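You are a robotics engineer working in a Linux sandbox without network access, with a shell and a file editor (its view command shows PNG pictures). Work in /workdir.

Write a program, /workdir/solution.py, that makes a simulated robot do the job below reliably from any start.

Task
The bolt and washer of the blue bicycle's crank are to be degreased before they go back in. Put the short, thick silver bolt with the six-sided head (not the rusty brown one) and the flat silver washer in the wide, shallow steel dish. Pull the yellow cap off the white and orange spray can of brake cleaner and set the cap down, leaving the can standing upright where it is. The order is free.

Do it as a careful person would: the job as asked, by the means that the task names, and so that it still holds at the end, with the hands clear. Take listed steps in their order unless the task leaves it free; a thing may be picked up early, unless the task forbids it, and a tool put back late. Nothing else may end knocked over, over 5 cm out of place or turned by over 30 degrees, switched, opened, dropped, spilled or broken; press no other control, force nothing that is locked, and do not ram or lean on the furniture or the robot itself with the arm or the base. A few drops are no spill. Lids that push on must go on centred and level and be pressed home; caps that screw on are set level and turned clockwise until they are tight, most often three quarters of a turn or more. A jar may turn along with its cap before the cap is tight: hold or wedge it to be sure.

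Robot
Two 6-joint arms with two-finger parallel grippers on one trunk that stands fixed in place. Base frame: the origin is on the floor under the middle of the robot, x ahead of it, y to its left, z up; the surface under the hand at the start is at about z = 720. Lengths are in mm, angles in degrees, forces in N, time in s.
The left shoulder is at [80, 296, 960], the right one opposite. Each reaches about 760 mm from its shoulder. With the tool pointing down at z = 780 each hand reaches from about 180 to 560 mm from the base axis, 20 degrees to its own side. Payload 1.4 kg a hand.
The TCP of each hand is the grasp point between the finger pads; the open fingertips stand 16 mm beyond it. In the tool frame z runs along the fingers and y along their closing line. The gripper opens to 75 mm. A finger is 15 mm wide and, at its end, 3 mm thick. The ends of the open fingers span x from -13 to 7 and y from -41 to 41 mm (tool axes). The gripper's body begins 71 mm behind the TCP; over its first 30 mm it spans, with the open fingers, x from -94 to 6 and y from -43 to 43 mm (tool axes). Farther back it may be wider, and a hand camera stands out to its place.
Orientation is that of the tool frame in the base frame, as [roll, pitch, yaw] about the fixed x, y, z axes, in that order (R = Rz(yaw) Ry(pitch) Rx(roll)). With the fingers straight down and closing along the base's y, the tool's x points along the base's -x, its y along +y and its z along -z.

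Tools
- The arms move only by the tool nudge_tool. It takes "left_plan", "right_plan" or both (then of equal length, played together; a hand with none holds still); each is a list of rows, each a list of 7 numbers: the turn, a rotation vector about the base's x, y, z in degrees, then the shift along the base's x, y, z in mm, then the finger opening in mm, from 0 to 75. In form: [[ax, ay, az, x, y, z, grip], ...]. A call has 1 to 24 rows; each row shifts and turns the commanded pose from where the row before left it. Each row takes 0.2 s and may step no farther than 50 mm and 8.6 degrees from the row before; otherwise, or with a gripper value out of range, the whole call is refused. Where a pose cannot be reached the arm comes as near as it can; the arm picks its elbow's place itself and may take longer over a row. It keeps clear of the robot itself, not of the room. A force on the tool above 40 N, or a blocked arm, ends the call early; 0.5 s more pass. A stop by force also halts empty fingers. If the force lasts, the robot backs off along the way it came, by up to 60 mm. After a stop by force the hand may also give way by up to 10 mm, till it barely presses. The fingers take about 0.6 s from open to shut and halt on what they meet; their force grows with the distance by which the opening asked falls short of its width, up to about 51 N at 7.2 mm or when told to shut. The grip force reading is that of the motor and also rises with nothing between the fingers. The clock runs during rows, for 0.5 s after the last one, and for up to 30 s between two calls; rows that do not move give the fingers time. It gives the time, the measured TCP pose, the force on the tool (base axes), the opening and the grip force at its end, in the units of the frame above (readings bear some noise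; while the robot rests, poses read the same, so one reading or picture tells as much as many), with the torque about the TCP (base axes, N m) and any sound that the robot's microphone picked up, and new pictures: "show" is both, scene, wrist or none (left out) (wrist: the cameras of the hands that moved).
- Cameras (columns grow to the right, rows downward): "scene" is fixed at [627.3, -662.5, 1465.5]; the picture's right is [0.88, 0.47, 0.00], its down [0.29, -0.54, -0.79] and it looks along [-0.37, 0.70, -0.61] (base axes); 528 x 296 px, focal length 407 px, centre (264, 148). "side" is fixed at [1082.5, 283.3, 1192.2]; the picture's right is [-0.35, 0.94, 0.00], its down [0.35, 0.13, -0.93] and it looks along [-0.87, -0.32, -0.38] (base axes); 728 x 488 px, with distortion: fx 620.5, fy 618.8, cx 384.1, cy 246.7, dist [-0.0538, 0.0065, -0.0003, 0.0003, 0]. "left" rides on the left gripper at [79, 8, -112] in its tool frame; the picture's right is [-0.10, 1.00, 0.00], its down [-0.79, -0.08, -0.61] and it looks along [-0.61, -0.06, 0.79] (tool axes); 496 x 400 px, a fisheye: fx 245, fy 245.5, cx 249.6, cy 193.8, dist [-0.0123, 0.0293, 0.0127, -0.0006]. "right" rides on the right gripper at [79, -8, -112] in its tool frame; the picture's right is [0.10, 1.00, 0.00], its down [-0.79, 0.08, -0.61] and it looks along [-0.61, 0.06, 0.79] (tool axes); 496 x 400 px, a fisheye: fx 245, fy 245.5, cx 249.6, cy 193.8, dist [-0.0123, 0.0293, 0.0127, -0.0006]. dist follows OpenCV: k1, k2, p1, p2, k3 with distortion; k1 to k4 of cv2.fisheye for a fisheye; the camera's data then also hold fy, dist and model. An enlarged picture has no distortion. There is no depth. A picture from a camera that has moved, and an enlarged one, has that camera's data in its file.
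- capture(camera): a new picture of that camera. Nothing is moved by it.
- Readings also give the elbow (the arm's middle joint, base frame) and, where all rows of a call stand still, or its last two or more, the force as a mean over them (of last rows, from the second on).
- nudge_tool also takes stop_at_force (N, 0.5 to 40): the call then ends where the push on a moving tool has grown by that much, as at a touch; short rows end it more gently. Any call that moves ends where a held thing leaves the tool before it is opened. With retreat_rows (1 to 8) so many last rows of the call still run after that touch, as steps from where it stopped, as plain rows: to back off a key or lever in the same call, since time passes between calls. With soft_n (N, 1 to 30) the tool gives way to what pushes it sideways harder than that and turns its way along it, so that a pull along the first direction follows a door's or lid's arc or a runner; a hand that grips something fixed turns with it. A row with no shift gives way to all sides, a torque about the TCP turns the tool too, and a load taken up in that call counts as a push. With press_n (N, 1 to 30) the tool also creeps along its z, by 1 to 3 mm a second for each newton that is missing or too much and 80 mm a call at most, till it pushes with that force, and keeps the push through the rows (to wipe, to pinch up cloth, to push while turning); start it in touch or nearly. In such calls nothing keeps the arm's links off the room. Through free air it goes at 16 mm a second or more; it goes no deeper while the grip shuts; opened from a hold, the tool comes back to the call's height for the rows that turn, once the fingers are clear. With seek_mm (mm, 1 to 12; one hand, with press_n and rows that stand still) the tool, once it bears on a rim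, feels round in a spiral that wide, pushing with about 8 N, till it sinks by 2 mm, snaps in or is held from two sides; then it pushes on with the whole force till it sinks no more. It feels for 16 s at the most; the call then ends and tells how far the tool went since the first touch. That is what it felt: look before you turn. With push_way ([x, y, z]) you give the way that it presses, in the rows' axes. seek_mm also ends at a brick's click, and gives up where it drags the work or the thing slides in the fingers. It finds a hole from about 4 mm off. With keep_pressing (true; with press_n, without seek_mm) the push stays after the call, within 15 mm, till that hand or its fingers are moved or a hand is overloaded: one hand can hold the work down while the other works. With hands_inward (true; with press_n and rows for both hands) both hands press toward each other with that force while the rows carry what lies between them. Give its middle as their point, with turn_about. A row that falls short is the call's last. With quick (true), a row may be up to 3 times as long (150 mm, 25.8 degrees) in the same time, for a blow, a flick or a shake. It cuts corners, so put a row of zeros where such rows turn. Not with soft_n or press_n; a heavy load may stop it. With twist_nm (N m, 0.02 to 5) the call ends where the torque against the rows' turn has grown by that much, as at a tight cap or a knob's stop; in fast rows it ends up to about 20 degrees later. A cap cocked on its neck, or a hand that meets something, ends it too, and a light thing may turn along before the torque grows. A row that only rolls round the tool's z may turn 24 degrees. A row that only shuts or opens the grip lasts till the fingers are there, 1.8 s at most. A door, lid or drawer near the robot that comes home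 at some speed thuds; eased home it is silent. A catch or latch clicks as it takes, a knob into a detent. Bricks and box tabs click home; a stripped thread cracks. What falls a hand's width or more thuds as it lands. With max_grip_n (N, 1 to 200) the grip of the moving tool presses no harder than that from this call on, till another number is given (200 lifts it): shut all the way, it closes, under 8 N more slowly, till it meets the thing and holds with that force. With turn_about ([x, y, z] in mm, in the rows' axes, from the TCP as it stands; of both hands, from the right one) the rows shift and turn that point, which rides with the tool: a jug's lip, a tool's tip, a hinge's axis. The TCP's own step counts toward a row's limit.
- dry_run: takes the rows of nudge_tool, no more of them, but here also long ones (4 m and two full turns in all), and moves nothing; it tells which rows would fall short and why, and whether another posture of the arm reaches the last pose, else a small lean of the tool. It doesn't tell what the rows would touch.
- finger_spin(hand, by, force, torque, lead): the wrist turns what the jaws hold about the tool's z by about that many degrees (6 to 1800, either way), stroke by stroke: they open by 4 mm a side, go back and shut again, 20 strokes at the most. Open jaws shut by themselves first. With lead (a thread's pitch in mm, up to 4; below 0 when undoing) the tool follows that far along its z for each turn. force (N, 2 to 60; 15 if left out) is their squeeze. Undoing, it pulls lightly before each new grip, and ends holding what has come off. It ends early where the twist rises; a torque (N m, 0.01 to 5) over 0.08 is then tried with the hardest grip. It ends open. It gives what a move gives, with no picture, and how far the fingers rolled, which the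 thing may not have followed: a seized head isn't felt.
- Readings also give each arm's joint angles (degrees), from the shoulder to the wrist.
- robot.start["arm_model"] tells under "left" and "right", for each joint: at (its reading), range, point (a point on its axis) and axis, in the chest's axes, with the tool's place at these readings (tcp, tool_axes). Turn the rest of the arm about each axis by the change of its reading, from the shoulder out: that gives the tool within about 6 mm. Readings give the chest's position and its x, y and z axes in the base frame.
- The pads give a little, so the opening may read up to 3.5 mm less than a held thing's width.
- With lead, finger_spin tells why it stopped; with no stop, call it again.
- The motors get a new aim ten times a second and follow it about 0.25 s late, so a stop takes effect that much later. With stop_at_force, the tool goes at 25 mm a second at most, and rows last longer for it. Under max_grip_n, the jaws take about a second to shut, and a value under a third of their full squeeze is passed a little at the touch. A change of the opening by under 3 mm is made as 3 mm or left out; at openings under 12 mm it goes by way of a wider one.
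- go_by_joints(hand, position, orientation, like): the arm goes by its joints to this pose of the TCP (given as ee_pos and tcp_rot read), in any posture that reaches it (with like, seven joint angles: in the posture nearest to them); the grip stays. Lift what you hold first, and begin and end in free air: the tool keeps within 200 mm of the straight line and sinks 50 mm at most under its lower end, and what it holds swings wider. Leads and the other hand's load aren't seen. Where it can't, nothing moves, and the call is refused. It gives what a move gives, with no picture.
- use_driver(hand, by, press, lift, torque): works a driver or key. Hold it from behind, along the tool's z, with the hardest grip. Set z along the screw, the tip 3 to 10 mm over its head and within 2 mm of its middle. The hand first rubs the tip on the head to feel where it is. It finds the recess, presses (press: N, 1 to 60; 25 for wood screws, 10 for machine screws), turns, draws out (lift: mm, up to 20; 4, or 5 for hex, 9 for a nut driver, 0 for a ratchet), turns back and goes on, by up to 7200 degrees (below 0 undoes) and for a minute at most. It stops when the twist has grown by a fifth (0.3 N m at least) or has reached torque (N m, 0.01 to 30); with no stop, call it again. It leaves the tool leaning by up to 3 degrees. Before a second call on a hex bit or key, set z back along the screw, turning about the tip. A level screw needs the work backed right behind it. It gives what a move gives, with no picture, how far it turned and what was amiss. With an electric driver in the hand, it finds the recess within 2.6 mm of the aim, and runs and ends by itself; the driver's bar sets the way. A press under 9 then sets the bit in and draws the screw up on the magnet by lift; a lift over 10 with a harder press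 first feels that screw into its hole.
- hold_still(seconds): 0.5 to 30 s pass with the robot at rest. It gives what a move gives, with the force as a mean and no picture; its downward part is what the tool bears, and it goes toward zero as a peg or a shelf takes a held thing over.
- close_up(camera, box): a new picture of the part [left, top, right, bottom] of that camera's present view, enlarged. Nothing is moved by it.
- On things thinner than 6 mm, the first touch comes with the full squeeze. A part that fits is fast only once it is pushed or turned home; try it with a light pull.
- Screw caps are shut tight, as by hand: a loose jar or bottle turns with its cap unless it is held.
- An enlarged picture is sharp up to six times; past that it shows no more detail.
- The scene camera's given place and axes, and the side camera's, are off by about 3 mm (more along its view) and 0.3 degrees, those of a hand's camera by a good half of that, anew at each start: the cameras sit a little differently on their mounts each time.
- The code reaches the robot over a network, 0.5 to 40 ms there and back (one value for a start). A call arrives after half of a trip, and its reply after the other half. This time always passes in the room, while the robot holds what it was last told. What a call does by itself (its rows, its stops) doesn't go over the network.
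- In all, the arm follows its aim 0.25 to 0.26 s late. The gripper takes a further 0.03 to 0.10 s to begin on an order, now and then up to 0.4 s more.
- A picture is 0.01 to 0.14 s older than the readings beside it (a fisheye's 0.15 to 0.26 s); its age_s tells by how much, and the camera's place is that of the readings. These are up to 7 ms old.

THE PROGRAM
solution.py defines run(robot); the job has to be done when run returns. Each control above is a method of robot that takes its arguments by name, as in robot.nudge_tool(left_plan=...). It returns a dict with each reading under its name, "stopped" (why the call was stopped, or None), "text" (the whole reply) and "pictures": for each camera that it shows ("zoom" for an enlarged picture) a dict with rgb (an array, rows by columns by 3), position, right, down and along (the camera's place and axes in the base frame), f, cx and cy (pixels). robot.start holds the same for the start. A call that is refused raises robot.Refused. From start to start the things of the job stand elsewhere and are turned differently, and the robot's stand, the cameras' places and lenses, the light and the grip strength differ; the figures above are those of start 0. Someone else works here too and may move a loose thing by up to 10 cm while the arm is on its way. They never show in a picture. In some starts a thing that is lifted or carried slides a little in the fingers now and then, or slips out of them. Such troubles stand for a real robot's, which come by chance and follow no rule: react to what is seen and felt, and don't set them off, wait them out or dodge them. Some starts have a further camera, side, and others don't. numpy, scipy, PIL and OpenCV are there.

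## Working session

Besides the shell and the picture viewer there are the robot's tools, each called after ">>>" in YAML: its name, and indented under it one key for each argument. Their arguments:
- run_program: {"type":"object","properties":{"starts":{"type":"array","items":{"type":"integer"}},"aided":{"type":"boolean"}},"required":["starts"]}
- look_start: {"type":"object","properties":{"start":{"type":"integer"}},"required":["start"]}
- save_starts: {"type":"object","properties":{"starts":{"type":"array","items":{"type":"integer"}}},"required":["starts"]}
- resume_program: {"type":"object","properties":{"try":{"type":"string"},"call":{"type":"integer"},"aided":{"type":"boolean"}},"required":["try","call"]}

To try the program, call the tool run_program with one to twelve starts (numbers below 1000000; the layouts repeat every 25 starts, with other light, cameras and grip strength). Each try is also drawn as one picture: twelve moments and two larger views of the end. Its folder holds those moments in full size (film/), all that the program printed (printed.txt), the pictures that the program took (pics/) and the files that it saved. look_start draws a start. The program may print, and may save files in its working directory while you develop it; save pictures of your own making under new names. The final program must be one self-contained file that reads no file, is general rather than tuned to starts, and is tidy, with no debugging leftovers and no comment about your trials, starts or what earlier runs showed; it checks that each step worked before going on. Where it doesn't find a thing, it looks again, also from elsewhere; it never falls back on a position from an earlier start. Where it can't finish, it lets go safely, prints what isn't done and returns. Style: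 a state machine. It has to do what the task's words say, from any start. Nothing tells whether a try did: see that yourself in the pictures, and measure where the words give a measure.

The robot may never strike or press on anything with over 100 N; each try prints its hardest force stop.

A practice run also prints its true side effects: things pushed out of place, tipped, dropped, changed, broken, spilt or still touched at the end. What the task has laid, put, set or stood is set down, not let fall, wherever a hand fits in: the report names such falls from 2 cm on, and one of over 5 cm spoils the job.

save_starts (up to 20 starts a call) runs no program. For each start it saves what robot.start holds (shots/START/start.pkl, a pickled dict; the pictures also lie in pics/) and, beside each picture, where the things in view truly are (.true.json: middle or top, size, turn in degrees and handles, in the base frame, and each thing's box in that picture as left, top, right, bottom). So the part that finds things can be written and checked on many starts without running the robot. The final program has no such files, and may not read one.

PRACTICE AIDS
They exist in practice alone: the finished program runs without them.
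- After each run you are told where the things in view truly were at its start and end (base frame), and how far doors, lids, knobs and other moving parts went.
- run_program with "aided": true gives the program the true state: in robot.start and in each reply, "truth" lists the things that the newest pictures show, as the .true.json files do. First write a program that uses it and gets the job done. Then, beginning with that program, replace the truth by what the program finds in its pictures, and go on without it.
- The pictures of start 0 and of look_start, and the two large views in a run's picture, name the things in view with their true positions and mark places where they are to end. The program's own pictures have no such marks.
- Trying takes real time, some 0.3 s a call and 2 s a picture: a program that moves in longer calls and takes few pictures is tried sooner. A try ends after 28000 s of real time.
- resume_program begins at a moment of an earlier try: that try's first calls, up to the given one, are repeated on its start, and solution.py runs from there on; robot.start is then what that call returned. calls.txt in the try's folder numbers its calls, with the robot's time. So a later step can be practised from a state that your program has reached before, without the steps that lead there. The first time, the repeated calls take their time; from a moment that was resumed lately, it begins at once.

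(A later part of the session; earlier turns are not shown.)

```bash
cd /workdir && ls && wc -l parts/* && cat parts/40_arm.py
```

```text
__pycache__
dev
parts
pics
runs
shots
solution.py
start0
v
  110 parts/10_geometry.py
  221 parts/20_pictures.py
  317 parts/30_finding.py
  266 parts/40_arm.py
   79 parts/50_rig.py
  224 parts/55_room.py
  560 parts/60_job.py
 1777 total
# ---------------------------------------------------------------------------------- the arms

FINGER_PROFILE = ((16, -5, 3), (8, -12, 5), (-2, -21, 7), (-13, -31, 12), (-25, -42, 18),
                  (-36, -55, 23), (-45, -72, 28), (-52, -94, 29))
HAND_BALLS = np.array(
    [(x, y, z, 0) for x in np.linspace(-94, 7, 7) for y in np.linspace(-45, 45, 7) for z in (-55, -82)]
    + [(-88, 0, -98, 16), (-44, 0, -95, 32), (-44, 0, -120, 32), (88, 0, -120, 19)]
    + [(x, 0, -121, 8) for x in (0, 20, 40, 60)], float)


def finger_points(opening, side):
    """Points on one finger in the tool frame; its profile gives (z, least x, thickness)."""
    return np.array([(x, side * (opening / 2 + y), z) for z, least, thick in FINGER_PROFILE
                     for x in np.linspace(least, 7, int((7 - least) / 14) + 2) for y in (0, thick)])


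def hand_parts(opening):
    palm = HAND_BALLS[HAND_BALLS[:, 3] == 0, :3]
    stem = np.vstack([circle(32, 12) + (-44, 0, z) for z in (-82, -100, -130, -160)])
    fingers = [finger_points(opening, side) for side in (-1, 1)]
    return [palm, stem] + [f[f[:, 2] >= -13] for f in fingers] + [f[f[:, 2] <= -13] for f in fingers]


def hand_balls(opening):
    """Balls (x, y, z, radius) that hold the hand, the fingers last, in the tool frame."""
    fingers = np.vstack([finger_points(opening, side) for side in (-1, 1)])
    return np.vstack([HAND_BALLS, np.pad(fingers, ((0, 0), (0, 1)))])


def pinching(point, angles, depth):
    """Stances with these angles in which the lowest depth mm of the fingers flank a point."""
    x, z = np.mgrid[-21:6.6:0.25, -2:16.1:0.25]
    blade = x >= np.interp(z, *np.array(FINGER_PROFILE)[::-1, :2].T)
    tilts, index = np.unique(np.radians(angles[:, 1]), return_inverse=True)
    sin, cos = np.sin(tilts)[:, None], np.cos(tilts)[:, None]
    ahead, up = z[blade] * sin - x[blade] * cos, -z[blade] * cos - x[blade] * sin
    low = up < up.min(1, keepdims=True) + depth
    ahead, up, lean = ((ahead * low).sum(1) / low.sum(1))[index], up.min(1)[index], np.radians(angles[:, 2])
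    stances = np.column_stack([np.tile(point, (len(angles), 1)), angles])
    return shifted(stances, ahead=-ahead, aside=up * np.sin(lean), up=-up * np.cos(lean))


class Kinematics:
    """A six-joint arm: a turntable, three pitch joints, then the wrist's yaw and roll."""

    JOINTS = [0, 1, 3, 4, 5, 6]
    SQUARE = np.array([0.0, 0.0, 90.0, 0.0, 90.0, 0.0])

    def __init__(self, model, chest):
        self.at = np.array(model["at"])[self.JOINTS]
        self.limits = np.array(model["range"])[self.JOINTS]
        self.pivots = np.array(model["point"])[self.JOINTS] + chest
        self.axes = np.array(model["axis"])[self.JOINTS]
        self.tool = pose(Rotation.from_matrix(np.array(model["tool_axes"]).T).as_matrix(),
                         np.array(model["tcp"]) + chest)
        links = self.links(self.SQUARE[None])[:, 0]
        pivots = np.array([carry(link, pivot[None])[0] for link, pivot in zip(links, self.pivots)])
        axes = np.einsum("nij,nj->ni", links[:, :3, :3], self.axes)
        flat = pivots[:, 0] + 1j * pivots[:, 2]
        self.base = pivots[0, :2]
        self.shoulder = flat[1] - self.base[0]
        self.upper, self.fore = flat[2] - flat[1], flat[3] - flat[2]
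        self.stretched = self.SQUARE[2] + np.degrees(np.angle(self.fore / self.upper))
        self.wrist_length = pivots[4, 0] - pivots[3, 0]
        self.wrist = carry(np.linalg.inv(links[5] @ self.tool), np.r_[pivots[4, :2], pivots[5, 2]][None])
        self.signs = np.sign([axes[0, 2], axes[1, 1], axes[2, 1], axes[3, 1], axes[4, 2], axes[5, 0]])

    def links(self, joints):
        frame, frames = np.eye(4), []
        for pivot, axis, change in zip(self.pivots, self.axes, (joints - self.at).T):
            rotation = turn(change[:, None] * axis)
            frame = frame @ pose(rotation, pivot - rotation @ pivot)
            frames.append(frame)
        return np.array(frames)

    def forward(self, joints):
        return self.links(joints)[5] @ self.tool

    def levers(self, joints):
        """The TCP's motion (m) for each radian of each joint."""
        links = self.links(joints[None])[:, 0]
        pivots = carry(links, self.pivots[:, None])[:, 0]
        axes = np.einsum("nij,nj->ni", links[:, :3, :3], self.axes)
        return np.cross(axes, (links[5] @ self.tool)[:3, 3] - pivots) / 1000

    def inverse(self, frames):
        """The joints for these tool poses, and balls that hold the arm; it stretches toward what is too far."""
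        wrist = carry(frames, self.wrist)[:, 0]
        outward = wrist[:, 0] - self.base[0] + 1j * (wrist[:, 1] - self.base[1])
        swing = np.angle(outward)
        local = np.swapaxes(turn(np.outer(np.degrees(swing), [0, 0, 1])), 1, 2) @ frames[:, :3, :3]
        pitch, yaw = np.arctan2(-local[:, 2, 2], local[:, 0, 2]), np.arcsin(np.clip(local[:, 1, 2], -1, 1))
        roll = np.arctan2(local[:, 1, 0], local[:, 1, 1])
        forward = np.exp(-1j * pitch)
        hand = abs(outward) + 1j * wrist[:, 2]
        span = hand - self.wrist_length * forward - self.shoulder
        upper, fore = abs(self.upper), abs(self.fore)
        cosine = (upper ** 2 + abs(span) ** 2 - fore ** 2) / (2 * upper * abs(span))
        elbow = upper * np.exp(1j * (np.angle(span) + np.arccos(np.clip(cosine, -1, 1))))
        first, second = -np.angle(elbow / self.upper), -np.angle((span - elbow) / self.fore)
        angles = np.column_stack([swing, first, second - first, pitch - second, yaw, roll])
        middles = [hand, hand + 45j * forward, hand - self.wrist_length * forward / 2]
        middles += [self.shoulder + elbow + share * (span - elbow) for share in (1, 0.8, 0.6, 0.4, 0.2, 0)]
        middles = np.column_stack(middles)
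        level = middles.real * np.exp(1j * swing)[:, None]
        radii = np.broadcast_to([38.0, 44.0, 42.0, 50.0] + [42.0] * 5, level.shape)
        balls = np.stack([level.real + self.base[0], level.imag + self.base[1], middles.imag, radii], -1)
        return self.SQUARE + self.signs * np.degrees(angles), balls


class Arm:
    """One arm: its readings, what the pictures tell of their error, and its moves."""

    PRIOR = np.r_[[3.0] * 6, [0.4] * 3, 6.0, 6.0, 1.5]
    STIFFNESS = np.array([80.0, 80.0, 80.0, 10.0, 10.0, 10.0])
    PIVOT = pose(np.eye(3), [450.0, 0.0, TABLE])

    def __init__(self, rig, name):
        start = rig.robot.start
        self.rig, self.name, self.side = rig, name, 1 if name == "left" else -1
        self.model = Kinematics(start["arm_model"][name], np.array(start["chest position"]))
        self.mount = np.linalg.inv(self.reading) @ View(start["pictures"][name]).pose
        self.offsets, self.frame = np.zeros(6), np.eye(4)
        self.sightings = []
        self.aim, self.grip = self.modelled, OPEN
        self.load = np.zeros((0, 4))

    @property
    def reading(self):
        angles = self.rig.state[self.name + "_tcp_rot"]
        return pose(Rotation.from_euler("xyz", angles, degrees=True).as_matrix(),
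                    self.rig.state[self.name + "_ee_pos"])

    @property
    def width(self):
        return self.rig.state[self.name + "_gripper_width"]

    @property
    def holds(self):
        return len(self.load) > 0 and self.width > 0.7

    @property
    def joints(self):
        return self.model.inverse(self.reading[None])[0][0]

    @property
    def modelled(self):
        return self.model.forward(self.joints[None])[0]

    @property
    def pose(self):
        return self.frame @ self.model.forward(self.joints[None] + self.offsets)[0]

    @property
    def stance(self):
        return pose_stance(self.pose)

    def learn(self, true_pose):
        """Fit the joints' offsets to all sightings, and make the newest one hold exactly."""
        self.sightings.append((self.joints, true_pose))
        joints, seen = (np.array(column) for column in zip(*self.sightings))

        def misfit(errors):
            frame = moved(self.PIVOT, errors[6:]) @ np.linalg.inv(self.PIVOT)
            expected = frame @ self.model.forward(joints + errors[:6])
            return np.r_[(expected - seen)[:, :3, 3].ravel(), 4 * turn_between(seen, expected).ravel(),
                         errors / self.PRIOR]

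        self.offsets = least_squares(misfit, np.r_[self.offsets, np.zeros(6)], loss="soft_l1").x[:6]
        self.frame = true_pose @ np.linalg.inv(self.model.forward(joints[-1:] + self.offsets)[0])

    def remount(self, error):
        """Take the camera to sit elsewhere on the hand, by this much in the tool frame."""
        self.mount = pose(np.eye(3), error) @ self.mount
        if self.sightings:
            self.sightings = [(joints, seen @ pose(np.eye(3), -error)) for joints, seen in self.sightings]
            self.frame = self.pose @ pose(np.eye(3), -error) @ np.linalg.inv(self.pose) @ self.frame

    def solve(self, frames):
        """For true poses: the joints to ask for, how far they are from any limit, the arm's balls."""
        joints, balls = self.model.inverse(np.linalg.inv(self.frame) @ frames)
        joints = joints - self.offsets
        spare = np.minimum(joints - self.model.limits[:, 0], self.model.limits[:, 1] - joints).min(1)
        balls[..., :3] = carry(self.frame, balls[..., :3])
        return joints, np.minimum(spare, (joints[:, 2] - self.model.stretched - 12) / 2), balls

    def balls(self, frames, opening):
        """Balls that hold the arm, the hand and its load at these poses, and the joints' leeway."""
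        _, leeway, arm = self.solve(frames)
        hand = np.vstack([hand_balls(opening), self.load])
        radii = np.broadcast_to(hand[:, 3:], (len(frames), len(hand), 1))
        return np.concatenate([arm, np.dstack([carry(frames, hand[:, :3]), radii])], 1), leeway

    def lowest(self, stances, opening):
        """The height of the lowest point of the fingers and their load in these stances."""
        points = np.vstack([hand_balls(opening)[len(HAND_BALLS):], self.load])[:, :3]
        return carry(stance_pose(stances), points)[..., 2].min(1)

    def rows(self, start, joints, step):
        """Rows that lead from a pose, given as the readings do, through these postures."""
        rows = []
        for frame in self.model.forward(joints):
            change = np.r_[turn_between(start, frame), frame[:3, 3] - start[:3, 3]]
            count = int(max(np.linalg.norm(change[:3]) / 7, np.linalg.norm(change[3:]) / step)) + 1
            rows += [np.r_[change / count, self.grip].tolist()] * count
            start = frame
        return rows

    def still(self, count):
        return [[0.0] * 6 + [float(self.grip)]] * count

    def play(self, rows, **options):
        for first in range(0, len(rows), 24):
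            self.rig.nudge({self: rows[first:first + 24]}, **options)

    def move(self, stances, step=30.0):
        self.play(self.rows(self.aim, self.solve(stance_pose(np.atleast_2d(stances)))[0], step) + self.still(1))
        if np.linalg.norm((self.aim - self.modelled)[:3, 3]) > 30:
            raise Trouble(f"the {self.name} hand fell short of its place")

    def creep(self, stance, way=-UP, beyond=0.0):
        """Close in on the stance along a way, or pass it by beyond; tell whether the hand met something.

        The steps never turn back, so the joints' friction stays on one side, and each of them
        takes up a part of the error across the way.
        """
        goal, distances = stance_pose(stance), []
        for _ in range(40):
            here = self.pose
            error, twist = goal[:3, 3] - here[:3, 3], turn_between(here, goal)
            distances.append(error @ way)
            trace("creep", self.name, error, twist)  #DBG
            if distances[-1] + beyond < 0.8:
                return False
            if len(distances) > 3 and distances[-4] - distances[-1] < 1.2:
                return True
            ahead = min(np.clip(distances[-1] / 3, 2.5, 8.0), max(distances[-1] + beyond, 1.5))
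            across = error - distances[-1] * way
            change = np.r_[0.5 * twist * (abs(twist) > 0.8), ahead * way + 0.6 * across]
            self.play(self.rows(self.modelled, self.solve(moved(here, change)[None])[0], 5.0) + self.still(1))
        raise Trouble(f"the {self.name} hand does not get to its place")

    def strain(self, joints, force):
        """Push with a force from this posture, by asking each soft joint as far beyond it as that takes."""
        asked = joints + np.degrees(self.model.levers(joints) @ force / self.STIFFNESS)
        asked = np.clip(asked, self.model.limits[:, 0] + 1, self.model.limits[:, 1] - 1)
        self.play(self.rows(self.aim, asked[None], 10.0) + self.still(1))

        if opening != self.grip:
            self.grip = opening
            self.play(self.still(3))

    def take(self, points, grasp):
        """Count these points as the hand's load; grasp is the pose in which it gripped them."""
        self.load = np.pad(carry(np.linalg.inv(grasp), points), ((0, 0), (0, 1)))

    def let_go(self, opening):
        """Stop pressing, open the fingers and tell where the load is."""
        place = carry(self.pose, self.load[:, :3]).mean(0) if len(self.load) else self.pose[:3, 3]
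        self.load = self.load[:0]
        self.strain(self.joints, np.zeros(3))
        self.set_grip(opening)
        return place
```

```bash
cd /workdir && cat parts/60_job.py
```

```text
# ---------------------------------------------------------------------------------- the job

LOOKOUTS = ((300, 300, 965, 0, 10, 0), (330, 150, 965, -20, 15, 0), (450, 220, 965, -10, 30, 0))
FURTHER_LOOKOUTS = ((540, 170, 965, -60, 40, 0), (400, 380, 965, 15, 20, 0), (250, 170, 965, -40, 0, 0))
REST = (290, 400, 985, 0, 5, 0)
CRUISE = TABLE + 225
NEWS = 0.4
OPENINGS = {"washer": 38.0, "bolt": 38.0, "cap": OPEN}
PINCHES = {"washer": (-1.0, 2.0, 1.2), "bolt": (-7.0, 9.0, 0.0), "cap": (-12.0, 20.0, 0.0)}
WIDTHS = {"washer": (0.7, 27), "bolt": (10, 27), "cap": (55, 70)}
HOLD_HEIGHT, HOLD_TILT, HOLD_BACK = 102.0, 79.0, 11.0
PULL_HEIGHT, PULL_BACK, MOST_SKEW = 159.0, 3.5, 44.0
LIFT = 68.0
TASKS = {"washer": "the washer is not set down in the dish", "bolt": "the bolt is not set down in the dish",
         "cap": "the cap is not off the can and set down"}
MOST_TRIES, MOST_STEPS = 7, 250


def own(arm, stance):
    """A stance of the left arm, mirrored for the right one."""
    return np.array(stance, float) * (1, arm.side, 1, arm.side, 1, arm.side)


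def fan(arm, point, turns, tilts, leans=(0,)):
    """All these angles of a stance; turns count from the way in which the arm reaches out to the point."""
    bearing = np.degrees(np.arctan2(*(point[:2] - arm.model.base)[::-1]))
    return np.array(list(itertools.product(turns, tilts, leans)), float) + (bearing, 0, 0)


class Job:
    """The state machine: each state is a method that does one step and returns the next state."""

    def __init__(self, robot):
        self.rig = Rig(robot)
        self.room = Room(self.rig)
        self.things, self.last_seen = self.room.things, {}
        self.done, self.fallen, self.unsure, self.tries = set(), set(), [], dict.fromkeys(TASKS, 0)
        self.task, self.arm, self.holder = "washer", self.rig.left, self.rig.right
        self.stance = self.hold = self.tilt = None

    def run(self):
        state = self.calibrate
        for step in range(MOST_STEPS + 3):
            trace("STATE", state.__name__)  #DBG
            try:
                state = (state if step < MOST_STEPS else self.finish)()
            except (Trouble, self.rig.robot.Refused) as trouble:
                print(f"{state.__name__}: {trouble}")
                trace("TROUBLE", trouble)  #DBG
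                state = self.recover
            if state is None:
                break
        for task in TASKS:
            if task not in self.done:
                print("Not done:", TASKS[task])

    # ------------------------------------------------------------------ going and looking

    def go(self, arm, stance):
        """Take the hand to the stance; down among the things it keeps an eye on them on its way."""
        route = self.room.route(arm, stance)
        while len(route) > 7 and route[4:, 2].min() < CRUISE - 20:
            arm.move(route[:5])
            route = route[5:]
            if arm.stance[2] < CRUISE + 20:
                self.watch(arm)
                if self.room.clearance(arm, route, arm.width)[0].min() < 5:
                    raise Trouble(f"the way of the {arm.name} hand is no longer clear")
        arm.move(route)

    def rest(self, arm):
        if np.linalg.norm(arm.stance[:3] - own(arm, REST)[:3]) > 30:
            self.go(arm, own(arm, REST))

    def go_above(self, arm, stance, back=0.0):
        """Go as near as the arm gets to a place over the stance that is higher than all things."""
        above = shifted((*stance[:2], CRUISE, stance[3], min(stance[4], 50), stance[5]), ahead=-back)
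        options = np.vstack([above, between(above, own(arm, REST))])
        gaps, leeway = self.room.clearance(arm, options, arm.width)
        self.go(arm, options[np.argmax((gaps > 18) & (leeway > 8))])

    def track(self, name, views):
        """Follow a large thing that someone may move; tell whether it stands where it stood."""
        place = self.things[name].place
        shape, views = self.room.shape_of(name, place), [self.room.unobstructed(view, name) for view in views]
        found, share = follow(views, shape, place, 12)
        trace("track", name, found, share)  #DBG
        if found.fit < shape.least_fit and share > 0.5:
            other = follow_far(views, shape, place)
            trace("track elsewhere", name, other)  #DBG
            found = other if other.fit > max(found.fit + 0.1, shape.least_fit) else found
        if found.fit < shape.least_fit:
            return share < 0.8 or found.fit > shape.least_fit / 2
        self.room.shift(name, found)
        return apart(found.place, place) < 8

    def watch(self, arm):
        """Take new pictures, and bring the places of the hand, the can and the dish up to date."""
        for _ in range(4):
            view = self.rig.look(arm)
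            views = [view] * view.located + [self.rig.scene_view()]
            self.unsure = [name for name in ("can", "dish") if name in self.things and not self.track(name, views)]
            keep("watch", views=views, things=dict(self.things), poses=[(a.pose, a.width) for a in self.rig.arms], capped=self.room.capped)  #DBG
            if not self.unsure:
                break
        return view

    def still_clear(self, arm, stance, opening, working_on):
        if self.unsure:
            raise Trouble(f"the {self.unsure[0]} is not where it was")
        return self.room.clearance(arm, stance, opening, working_on, alone=True)[0][0] > 2

    def sight(self, view, spread=0):
        """Find the task's thing at its known place or within spread of it, in a view of the working hand."""
        place = self.things[self.task].place
        views = [view] if self.task == "cap" else self.rig.hand_tiles(self.arm, view, around(place, spread + 9), 3)
        places = grid(around(place, spread), 22).reshape(-1, 3) + (11, 11, 0) if spread else [place]
        found = self.room.best_fit(self.task, views, places, 30)
        trace("sight", self.task, found, found.place - place, len(views))  #DBG
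        keep("sight", views=views, found=found, name=self.task)  #DBG
        if found.fit < LOOSE[self.task].least_fit:
            raise Trouble(f"the {self.task} is not where it was")
        self.things[self.task] = found
        return found

    def aim(self):
        """Aim the stance at the task's thing; tell whether things still lie as it was planned for."""
        before, view = self.things[self.task], self.watch(self.arm)
        found = self.sight(view) if self.room.in_sight(view, before.place, 7.0) else self.things[self.task]
        self.stance[:3] += found.place - before.place
        return (self.still_clear(self.arm, self.stance, self.arm.grip, self.task)
                and np.linalg.norm(found.place - before.place) < 12 and abs(found.axis @ before.axis) > 0.9)

    def missing(self):
        wanted = ["can", "dish"] + [task for task in TASKS if task not in self.done and self.tries[task] < MOST_TRIES]
        return [name for name in wanted if name not in self.things and (name != "cap" or not self.room.capped)]

    def find(self, name, views, effort):
        """The named thing's sure fit, or None. One that got away lies where the top has changed."""
        shape, top = self.room.shape_of(name, np.zeros(3)), self.rig.map
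        news = np.maximum(top.changes(), top.bumps() * (effort > 2)) * self.room.unclaimed(top.points, but="dish")
        places = likely_places(views, shape, WORK_AREA, 3, self.room.unclaimed)
        if name in LOOSE:
            last = self.last_seen.get(name, places[0])
            ranks = np.where(news > NEWS, news - 0.001 * apart(top.points, last), -np.inf)
            places += [last, *peaks(ranks, top.points, 8 * effort, shape.size)]

        def doubt(found):
            if top.highest(news, found.place, shape.size / 2)[0] > NEWS:
                return 0.0
            return 0.08 if abs(found.axis[2]) > 0.9 else 1.0

        found = self.room.best_fit(name, views, places, 40, 2, doubt)
        trace("seek", name, found, len(places), self.room.capped)  #DBG
        return found if found.fit >= shape.least_fit else None

    def seek_on_can(self, views):
        """A cap that has slipped may sit on the can again, or lie askew on top of it."""
        can = self.things["can"].place
        found = self.room.best_fit("cap", views, [can], 32, 3, lambda found: 0.0)
        trace("seek on can", found, found.place - can)  #DBG
        if found.fit >= CAP.least_fit and self.room.on_can(found.place):
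            self.room.capped = apart(found.place, can) < 5 and found.axis[2] > 0.97
            if not self.room.capped:
                self.things["cap"] = found

    def seek(self, wide, close, effort):
        """Search the pictures for the things whose places are not known."""
        for name in ("can", "dish", *TASKS):
            if name == "cap" and name in self.missing() and "can" in self.things:
                self.seek_on_can(wide)
            if name in self.missing():
                found = self.find(name, close if name in ("washer", "bolt") else wide, effort)
                if found:
                    self.things[name] = found
                    if name in {"washer", "bolt"} - self.fallen and self.room.floor(found.place):
                        self.done.add(name)

    # ------------------------------------------------------------------ states: getting to know the room

    def calibrate(self):
        """Map the top, and find the errors of the cameras' mounts and of the joints' readings."""
        rig = self.rig
        tiles = rig.scene_tiles(WORK_AREA, 3)
        rig.map = TableMap(tiles)
        for arm in rig.arms:
            self.go(arm, own(arm, LOOKOUTS[0]))
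        views = [view for view in map(rig.look, rig.arms) if view.located]
        if views:
            rig.scene_error = rig.map.scene_error(rig.scene, views)
            for tile in tiles:
                tile.pose = moved(tile.pose, rig.scene_error)
            rig.map = TableMap(tiles)
        for arm in rig.arms:
            arm.sightings.clear()
        tips = {arm: [] for arm in rig.arms}
        for stance, arm in itertools.product(LOOKOUTS, rig.arms):
            self.go(arm, own(arm, stance))
            view = rig.look(arm)
            tips[arm].append(rig.fingertip_view(arm))
            if view.located:
                rig.map.add(view)
        for arm in rig.arms:
            trace("mount", arm.name, mount_error(tips[arm], arm.mount, arm.width))  #DBG
            arm.remount(mount_error(tips[arm], arm.mount, arm.width))
        return self.survey

    def survey(self):
        """Look over the top with both hands, from ever more places while something is missing."""
        rig, wide, close = self.rig, [], []
        rig.map.renew()
        for effort, stance in enumerate(LOOKOUTS[::-1] + FURTHER_LOOKOUTS, 2 - len(LOOKOUTS)):
            for arm in rig.arms:
                self.go(arm, own(arm, stance))
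                view = self.watch(arm)
                for name in self.unsure:
                    del self.things[name]
                if view.located:
                    rig.map.add(view)
                    wide.append(view)
                    close += rig.hand_tiles(arm, view, WORK_AREA, 3)
            if effort > 0 and close:
                if self.last_seen: keep("survey", wide=wide, close=close, unlike=rig.map.unlike.astype(np.float16), last=dict(self.last_seen), known=dict(self.things))  #DBG
                self.seek(wide + [rig.scene_view()], close, effort)
                if not self.missing():
                    break
        for task in TASKS:
            if self.lacks(task):
                self.tries[task] += 3
        return self.choose

    def lacks(self, task):
        """Whether the place of something that the task needs is not known."""
        needed = {task, "dish"} if task != "cap" else {"can"} if self.room.capped else {"can", "cap"}
        return task not in self.done and not needed <= set(self.things)

    def choose(self):
        waiting = [task for task in TASKS if task not in self.done and self.tries[task] < MOST_TRIES]
        if not waiting:
            return self.finish
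        self.task = next((task for task in waiting if not self.lacks(task)), None)
        if self.task is None:
            self.task = waiting[0]
            return self.survey
        self.tries[self.task] += 1
        return self.plan_cap if self.task == "cap" and self.room.capped else self.plan_pick

    # ------------------------------------------------------------------ states: picking a thing up

    def pinches(self, arm):
        """The stances in which the arm could pinch the task's thing, with their merits."""
        thing = self.things[self.task]
        leans = (0, -10, 10, -20, 20) if self.task == "bolt" else (0,)
        angles = fan(arm, thing.place, range(-90, 91, 10), range(0, 51, 5), leans)
        above, depth, ahead = (2.0, 7.0, 0.0) if self.task == "bolt" and thing.axis[2] > 0.9 else PINCHES[self.task]
        stances = shifted(pinching(thing.place + above * UP, angles, depth), ahead=ahead)
        too_low = TABLE + self.room.floor(thing.place) - arm.lowest(stances, OPENINGS[self.task])
        stances[:, 2] += too_low.clip(min=0) * (angles[:, 2] != 0)
        merits = self.room.merit(arm, stances, OPENINGS[self.task], self.task, [(0, 32), (0, 100)])
        askew = np.maximum(abs(stance_pose(stances)[:, :2, 1] @ thing.axis[:2]) - 0.1, 0)
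        return stances, merits - 250 * askew - 0.012 * (self.level_tilt(stances) - 10) ** 2 - abs(angles[:, 2])

    def level_tilt(self, stances):
        """The tilt at which the task's thing, pinched in these stances, would rest on a level top."""
        thing, heading = self.things[self.task], np.radians(stances[..., 3])
        if self.task != "cap" or not self.room.on_can(thing.place):
            return stances[..., 4]
        forward = thing.axis[0] * np.cos(heading) + thing.axis[1] * np.sin(heading)
        return stances[..., 4] + np.degrees(np.arctan2(forward, thing.axis[2]))

    def plan_pick(self):
        """Choose the hand and its stance; one that also reaches the dish comes first."""
        options = []
        for arm in self.rig.arms:
            stances, merits = self.pinches(arm)
            if self.task != "cap":
                ends, end_merits = self.settings(arm, self.dish_spots(), range(0, 51, 5))
                change = abs(stances[:, 4, None] - ends[:, 4])
                merits += np.where(change <= 25, end_merits - 0.5 * change, -np.inf).max(1).clip(min=100)
            options.append((merits.max(), arm, stances[merits.argmax()]))
            trace("option", arm.name, float(merits.max()), stances[merits.argmax()])  #DBG
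        merit, self.arm, self.stance = max(options, key=lambda option: option[0])
        if np.isinf(merit):
            raise Trouble(f"no hand can get at the {self.task}")
        return self.approach

    def approach(self):
        arm = self.arm
        self.rest(self.rig.other(arm))
        arm.set_grip(OPENINGS[self.task])
        if arm.stance[2] > CRUISE - 50 or apart(arm.stance, self.stance) > 80:
            self.go_above(arm, self.stance)
            self.watch(arm)
            if not self.still_clear(arm, self.stance, arm.grip, self.task):
                return self.plan_pick
        for height in (100, 60 if self.task == "cap" else 32):
            self.go(arm, shifted(self.stance, up=height))
            if not self.aim():
                return self.plan_pick
        return self.pinch

    def pinch(self):
        arm = self.arm
        arm.creep(shifted(self.stance, up=45 if self.task == "cap" else 14))
        if not self.aim():
            return self.plan_pick
        if arm.creep(self.stance, beyond=8.0 if self.task == "washer" else 0.0):
            arm.strain(arm.joints, -3.0 * UP)
        trace("down", arm.stance - self.stance)  #DBG
        arm.set_grip(0.0)
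        least, most = WIDTHS[self.task]
        if not least < arm.width < most:
            raise Trouble(f"the fingers missed the {self.task}")
        self.tilt = self.level_tilt(self.stance)
        arm.take(LOOSE[self.task].points(self.things.pop(self.task)), stance_pose(self.stance))
        if self.task == "cap":
            return self.lift_cap
        arm.move(shifted(self.stance, up=36), 8.0)
        return self.carry

    # ------------------------------------------------------------------ states: carrying and setting down

    def settings(self, arm, spots, tilts):
        """The stances in which the arm could set its load on these spots, with their merits.

        A washer that has flipped up between the fingers is set down leaning, so that it lies flat.
        """
        by_its_faces = arm.holds and arm.width < 6
        angles = fan(arm, spots.mean(0), range(-75, 76, 15), tilts, (-18, 18) if by_its_faces else (0,))
        stances = np.vstack([pinching(spot, angles, 4.0) for spot in spots])
        stances[:, 2] += np.repeat(spots[:, 2], len(angles)) - arm.lowest(stances, arm.width)
        return stances, self.room.merit(arm, stances, OPENINGS[self.task], self.task, [(0, 25), (0, 55)])

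    def dish_spots(self):
        """Free places on the dish's floor."""
        spots = np.r_[self.things["dish"].place[:2], TABLE + DISH_FLOOR] + np.vstack([circle(16, 6), circle(30, 10)])
        return spots[self.room.unclaimed(spots, 16, but="dish")]

    def bare_spots(self, near):
        """The best few places of bare top near a point, with what speaks against each."""
        spots = grid((220, 620, -400, 400), 20).reshape(-1, 3).astype(float)
        spots = spots[self.room.unclaimed(spots, 65)]
        roughness = self.rig.map.highest(self.rig.map.unlike, spots, 48 if self.task == "cap" else 36)
        costs = 600 * np.maximum(roughness - 0.16, 0) + 0.08 * apart(spots, near)
        best = np.argsort(costs)[:40]
        return spots[best], costs[best] - costs.min()

    def destination(self):
        """Where to set the load: a part in the dish, or else where the other hand can take it over."""
        arm, tilt = self.arm, np.clip(self.tilt, 0, 85)
        tilts = [value for value in tilt + np.arange(-35, 26, 5) if 0 <= value <= 60]
        if self.task != "cap":
            stances, merits = self.settings(arm, self.dish_spots(), [value for value in tilts if value >= tilt - 25])
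            merits -= 0.5 * abs(stances[:, 4] - tilt) + 0.3 * apart(stances, self.things["dish"].place)
            if np.isfinite(merits.max()):
                return stances[merits.argmax()]
        spots, costs = self.bare_spots(arm.stance if self.task == "cap" else np.array([340.0, -20.0 * arm.side]))
        stances, merits = self.settings(arm, spots, tilts)
        merits -= 1.5 * abs(stances[:, 4] - tilt) + np.repeat(costs, len(stances) // len(spots))
        if np.isinf(merits.max()):
            raise Trouble(f"there is no place to set the {self.task} down")
        return stances[merits.argmax()]

    def check_grip(self):
        if not self.arm.holds:
            raise Trouble(f"the {self.task} slipped out of the fingers")

    def carry(self):
        arm = self.arm
        self.watch(arm)
        self.check_grip()
        goal, before = self.destination(), dict(self.things)
        trace("destination", goal)  #DBG
        self.go(arm, shifted(goal, up=45))
        self.watch(arm)
        self.check_grip()
        stirred = any(apart(thing.place, before[name].place) > 12 for name, thing in self.things.items())
        if stirred or not self.still_clear(arm, goal, OPENINGS[self.task], self.task):
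            return self.carry
        self.stance = goal
        return self.set_down

    def set_down(self):
        arm = self.arm
        if not arm.creep(self.stance, beyond=15.0) or arm.stance[2] > self.stance[2] + 22:
            raise Trouble(f"the {self.task} found no support where it should")
        trace("down", arm.stance - self.stance)  #DBG
        self.fallen.discard(self.task)
        self.things[self.task] = Found(arm.let_go(min(arm.width + 20, OPEN)), UP, 0.0)
        arm.move(shifted(arm.stance, up=75 if self.task == "cap" else 60), 10.0)
        return self.check_cap if self.task == "cap" else self.check_part

    def check_part(self):
        """See that the part lies about where it was set; a bolt may tip over and roll."""
        if self.room.floor(self.sight(self.watch(self.arm), 55).place):
            self.done.add(self.task)
        return self.choose

    # ------------------------------------------------------------------ states: the cap

    def plan_cap(self):
        """Choose which hand holds the can and which pulls the cap; they must face each other."""
        can, options = self.things["can"].place, []
        angles = np.arange(40.0, 141.0, 4.0)
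        for holder in self.rig.arms:
            puller = self.rig.other(holder)
            holds = np.array([(*can[:2], TABLE + HOLD_HEIGHT, -holder.side * angle, HOLD_TILT, 0) for angle in angles])
            holds = shifted(holds, ahead=-HOLD_BACK)
            hold_merits = self.room.merit(holder, holds, OPEN, "can", [(-35, 0), (-65, 0)])
            angle, tilt = (values.ravel() for values in np.meshgrid(angles, np.arange(35.0, 86.0, 5.0)))
            pulls = np.column_stack([-puller.side * angle, tilt, 0 * tilt])
            pulls = shifted(pinching(np.r_[can[:2], TABLE + PULL_HEIGHT], pulls, 16.0), ahead=-PULL_BACK)
            pull_merits = self.room.merit(puller, pulls, OPEN, "can", [(-35, 0), (-65, 0), (0, LIFT), (-65, LIFT)])
            skew = abs(angles[:, None] + angle - 180)
            merits = hold_merits[:, None] + pull_merits - 0.3 * abs(tilt - 50) - 0.015 * skew ** 2
            merits[skew > MOST_SKEW] = -np.inf
            hold, pull = np.unravel_index(merits.argmax(), merits.shape)
            options.append((merits.max(), holder, holds[hold], pulls[pull]))
            trace("option", holder.name, float(merits.max()), holds[hold], pulls[pull])  #DBG
        merit, self.holder, self.hold, self.stance = max(options, key=lambda option: option[0])
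        if np.isinf(merit):
            raise Trouble("the hands cannot get at the can from two sides")
        self.arm = self.rig.other(self.holder)
        return self.approach_can

    def approach_can(self):
        before = self.things["can"].place
        for arm, stance in ((self.holder, self.hold), (self.arm, self.stance)):
            self.go_above(arm, stance, back=90)
            arm.set_grip(OPEN)
            self.watch(arm)
        clear = self.still_clear(self.holder, shifted(self.hold, ahead=-65), OPEN, "can")
        if not clear or apart(self.things["can"].place, before) > 8:
            return self.plan_cap
        for stance in (self.hold, self.stance):
            stance[:3] += self.things["can"].place - before
        return self.hold_can

    def grip_can(self, arm, stance):
        """Slide the open fingers around the can or its cap, aiming by the hand's camera, and shut them."""
        place = self.things["can"].place
        self.go(arm, shifted(stance, ahead=-65, up=8))
        for short in (38, 0):
            view = self.rig.look(arm)
            found, _ = follow([view], CAN, place, 12, 0 if view.located else 10)
            trace("aim", arm.name, view.located, found, found.place - place)  #DBG
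            keep("aim", views=[view], found=found)  #DBG
            if found.fit < CAN.least_fit:
                raise Trouble("the can is not where it was")
            goal = stance + np.r_[found.place - place, 0, 0, 0]
            if arm.creep(shifted(goal, ahead=-short), level_way(stance)) and apart(arm.stance, goal) > short + 6:
                raise Trouble(f"the {arm.name} hand met something on its way to the can")
        arm.set_grip(0.0)
        if not 58 < arm.width < 70:
            raise Trouble(f"the {arm.name} hand missed the can")
        self.things["can"] = replace(found, place=np.r_[found.place[:2], place[2]])
        return self.things["can"].place - place

    def hold_can(self):
        self.stance[:3] += self.grip_can(self.holder, self.hold)
        return self.grip_cap

    def grip_cap(self):
        self.grip_can(self.arm, self.stance)
        return self.pull_cap

    def pull_cap(self):
        """Pull ever harder, with the other hand pressing the can down as hard, till the cap gives."""
        arm, holder = self.arm, self.holder
        joints, holding, start = arm.joints, holder.joints, arm.pose
        for force in np.arange(3.0, 31.0, 1.5):
            holder.strain(holding, -(force + 1) * UP)
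            arm.strain(joints, force * UP)
            if arm.pose[2, 3] > start[2, 3] + 8 + 0.4 * force:
                break
        else:
            raise Trouble("the cap does not come off")
        trace("pulled", force, arm.pose[:3, 3] - start[:3, 3])  #DBG
        cap = Found(np.r_[self.things["can"].place[:2], TABLE + CAP_FOOT + CAP_HEIGHT / 2], UP, 1.0)
        arm.take(CAP.points(cap), start)
        self.room.capped, self.stance = False, pose_stance(start)
        self.tilt = self.stance[4]
        return self.lift_cap

    def lift_cap(self):
        """Raise the cap well clear of the nozzle and take it aside; then let go of the can."""
        lifted, other = shifted(self.stance, up=LIFT), self.rig.other(self.arm)
        self.arm.creep(lifted, UP)
        if self.room.on_can(lifted):
            self.arm.move(shifted(lifted, ahead=-65), 10.0)
        self.withdraw(other)
        self.rest(other)
        return self.carry

    def check_cap(self):
        """See that the cap is on the top, and that the can stands there without it."""
        self.go_above(self.arm, (*self.arm.stance[:4], 15, 0), back=60)
        views = [self.watch(self.arm), self.rig.scene_view()]
        self.sight(views[0])
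        place = self.things["can"].place
        found, share = follow([self.room.unobstructed(view, "can") for view in views], BARE_CAN, place, 12)
        trace("check can", found, share)  #DBG
        if found.fit < BARE_CAN.least_fit or shows_cap(views, place, 8):
            raise Trouble("the can is not seen standing without its cap")
        self.done.add("cap")
        return self.choose

    # ------------------------------------------------------------------ states: trouble and the end

    def withdraw(self, arm):
        """Open the hand and take it back the way it came."""
        height, over_can = arm.stance[2] - TABLE, self.room.on_can(arm.stance)
        around_can = over_can and 70 < height < 190
        arm.let_go(OPEN if around_can or arm.width > 45 else OPENINGS["bolt"])
        if around_can:
            arm.move(shifted(arm.stance, ahead=-65, up=15), 8.0)
        elif over_can or height < 70:
            arm.move(shifted(arm.stance, up=50), 8.0)

    def recover(self):
        """Free the hands, or carry on with what one still holds; then look anew for what is in doubt."""
        arm = self.arm
        arm.play(arm.still(4))
        self.withdraw(self.rig.other(arm))
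        if self.stance is not None:
            self.room.shunned.append(self.stance.copy())
        if arm.holds:
            self.tries[self.task] += 1
            self.rest(self.rig.other(arm))
            if self.tries[self.task] > MOST_TRIES:
                return self.put_down
            return self.lift_cap if self.task == "cap" and self.room.on_can(arm.stance) else self.carry
        if len(arm.load):
            self.fallen.add(self.task)
            self.last_seen[self.task] = arm.pose[:3, 3]
        self.withdraw(arm)
        for each in (arm, self.rig.other(arm)):
            self.watch(each)
            self.rest(each)
        if self.task in self.things:
            self.last_seen[self.task] = self.things.pop(self.task).place
        return self.survey if self.rig.left.sightings or self.rig.right.sightings else self.calibrate

    def put_down(self):
        """Set the load on whatever is below it."""
        arm = self.arm
        arm.creep(np.r_[arm.stance[:2], TABLE, arm.stance[3:]])
        self.withdraw(arm)
        return self.choose

    def finish(self):
        if self.arm.holds:
            return self.put_down
        for arm in self.rig.arms:
            self.rest(arm)
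        return None


def run(robot):
    Job(robot).run()
```

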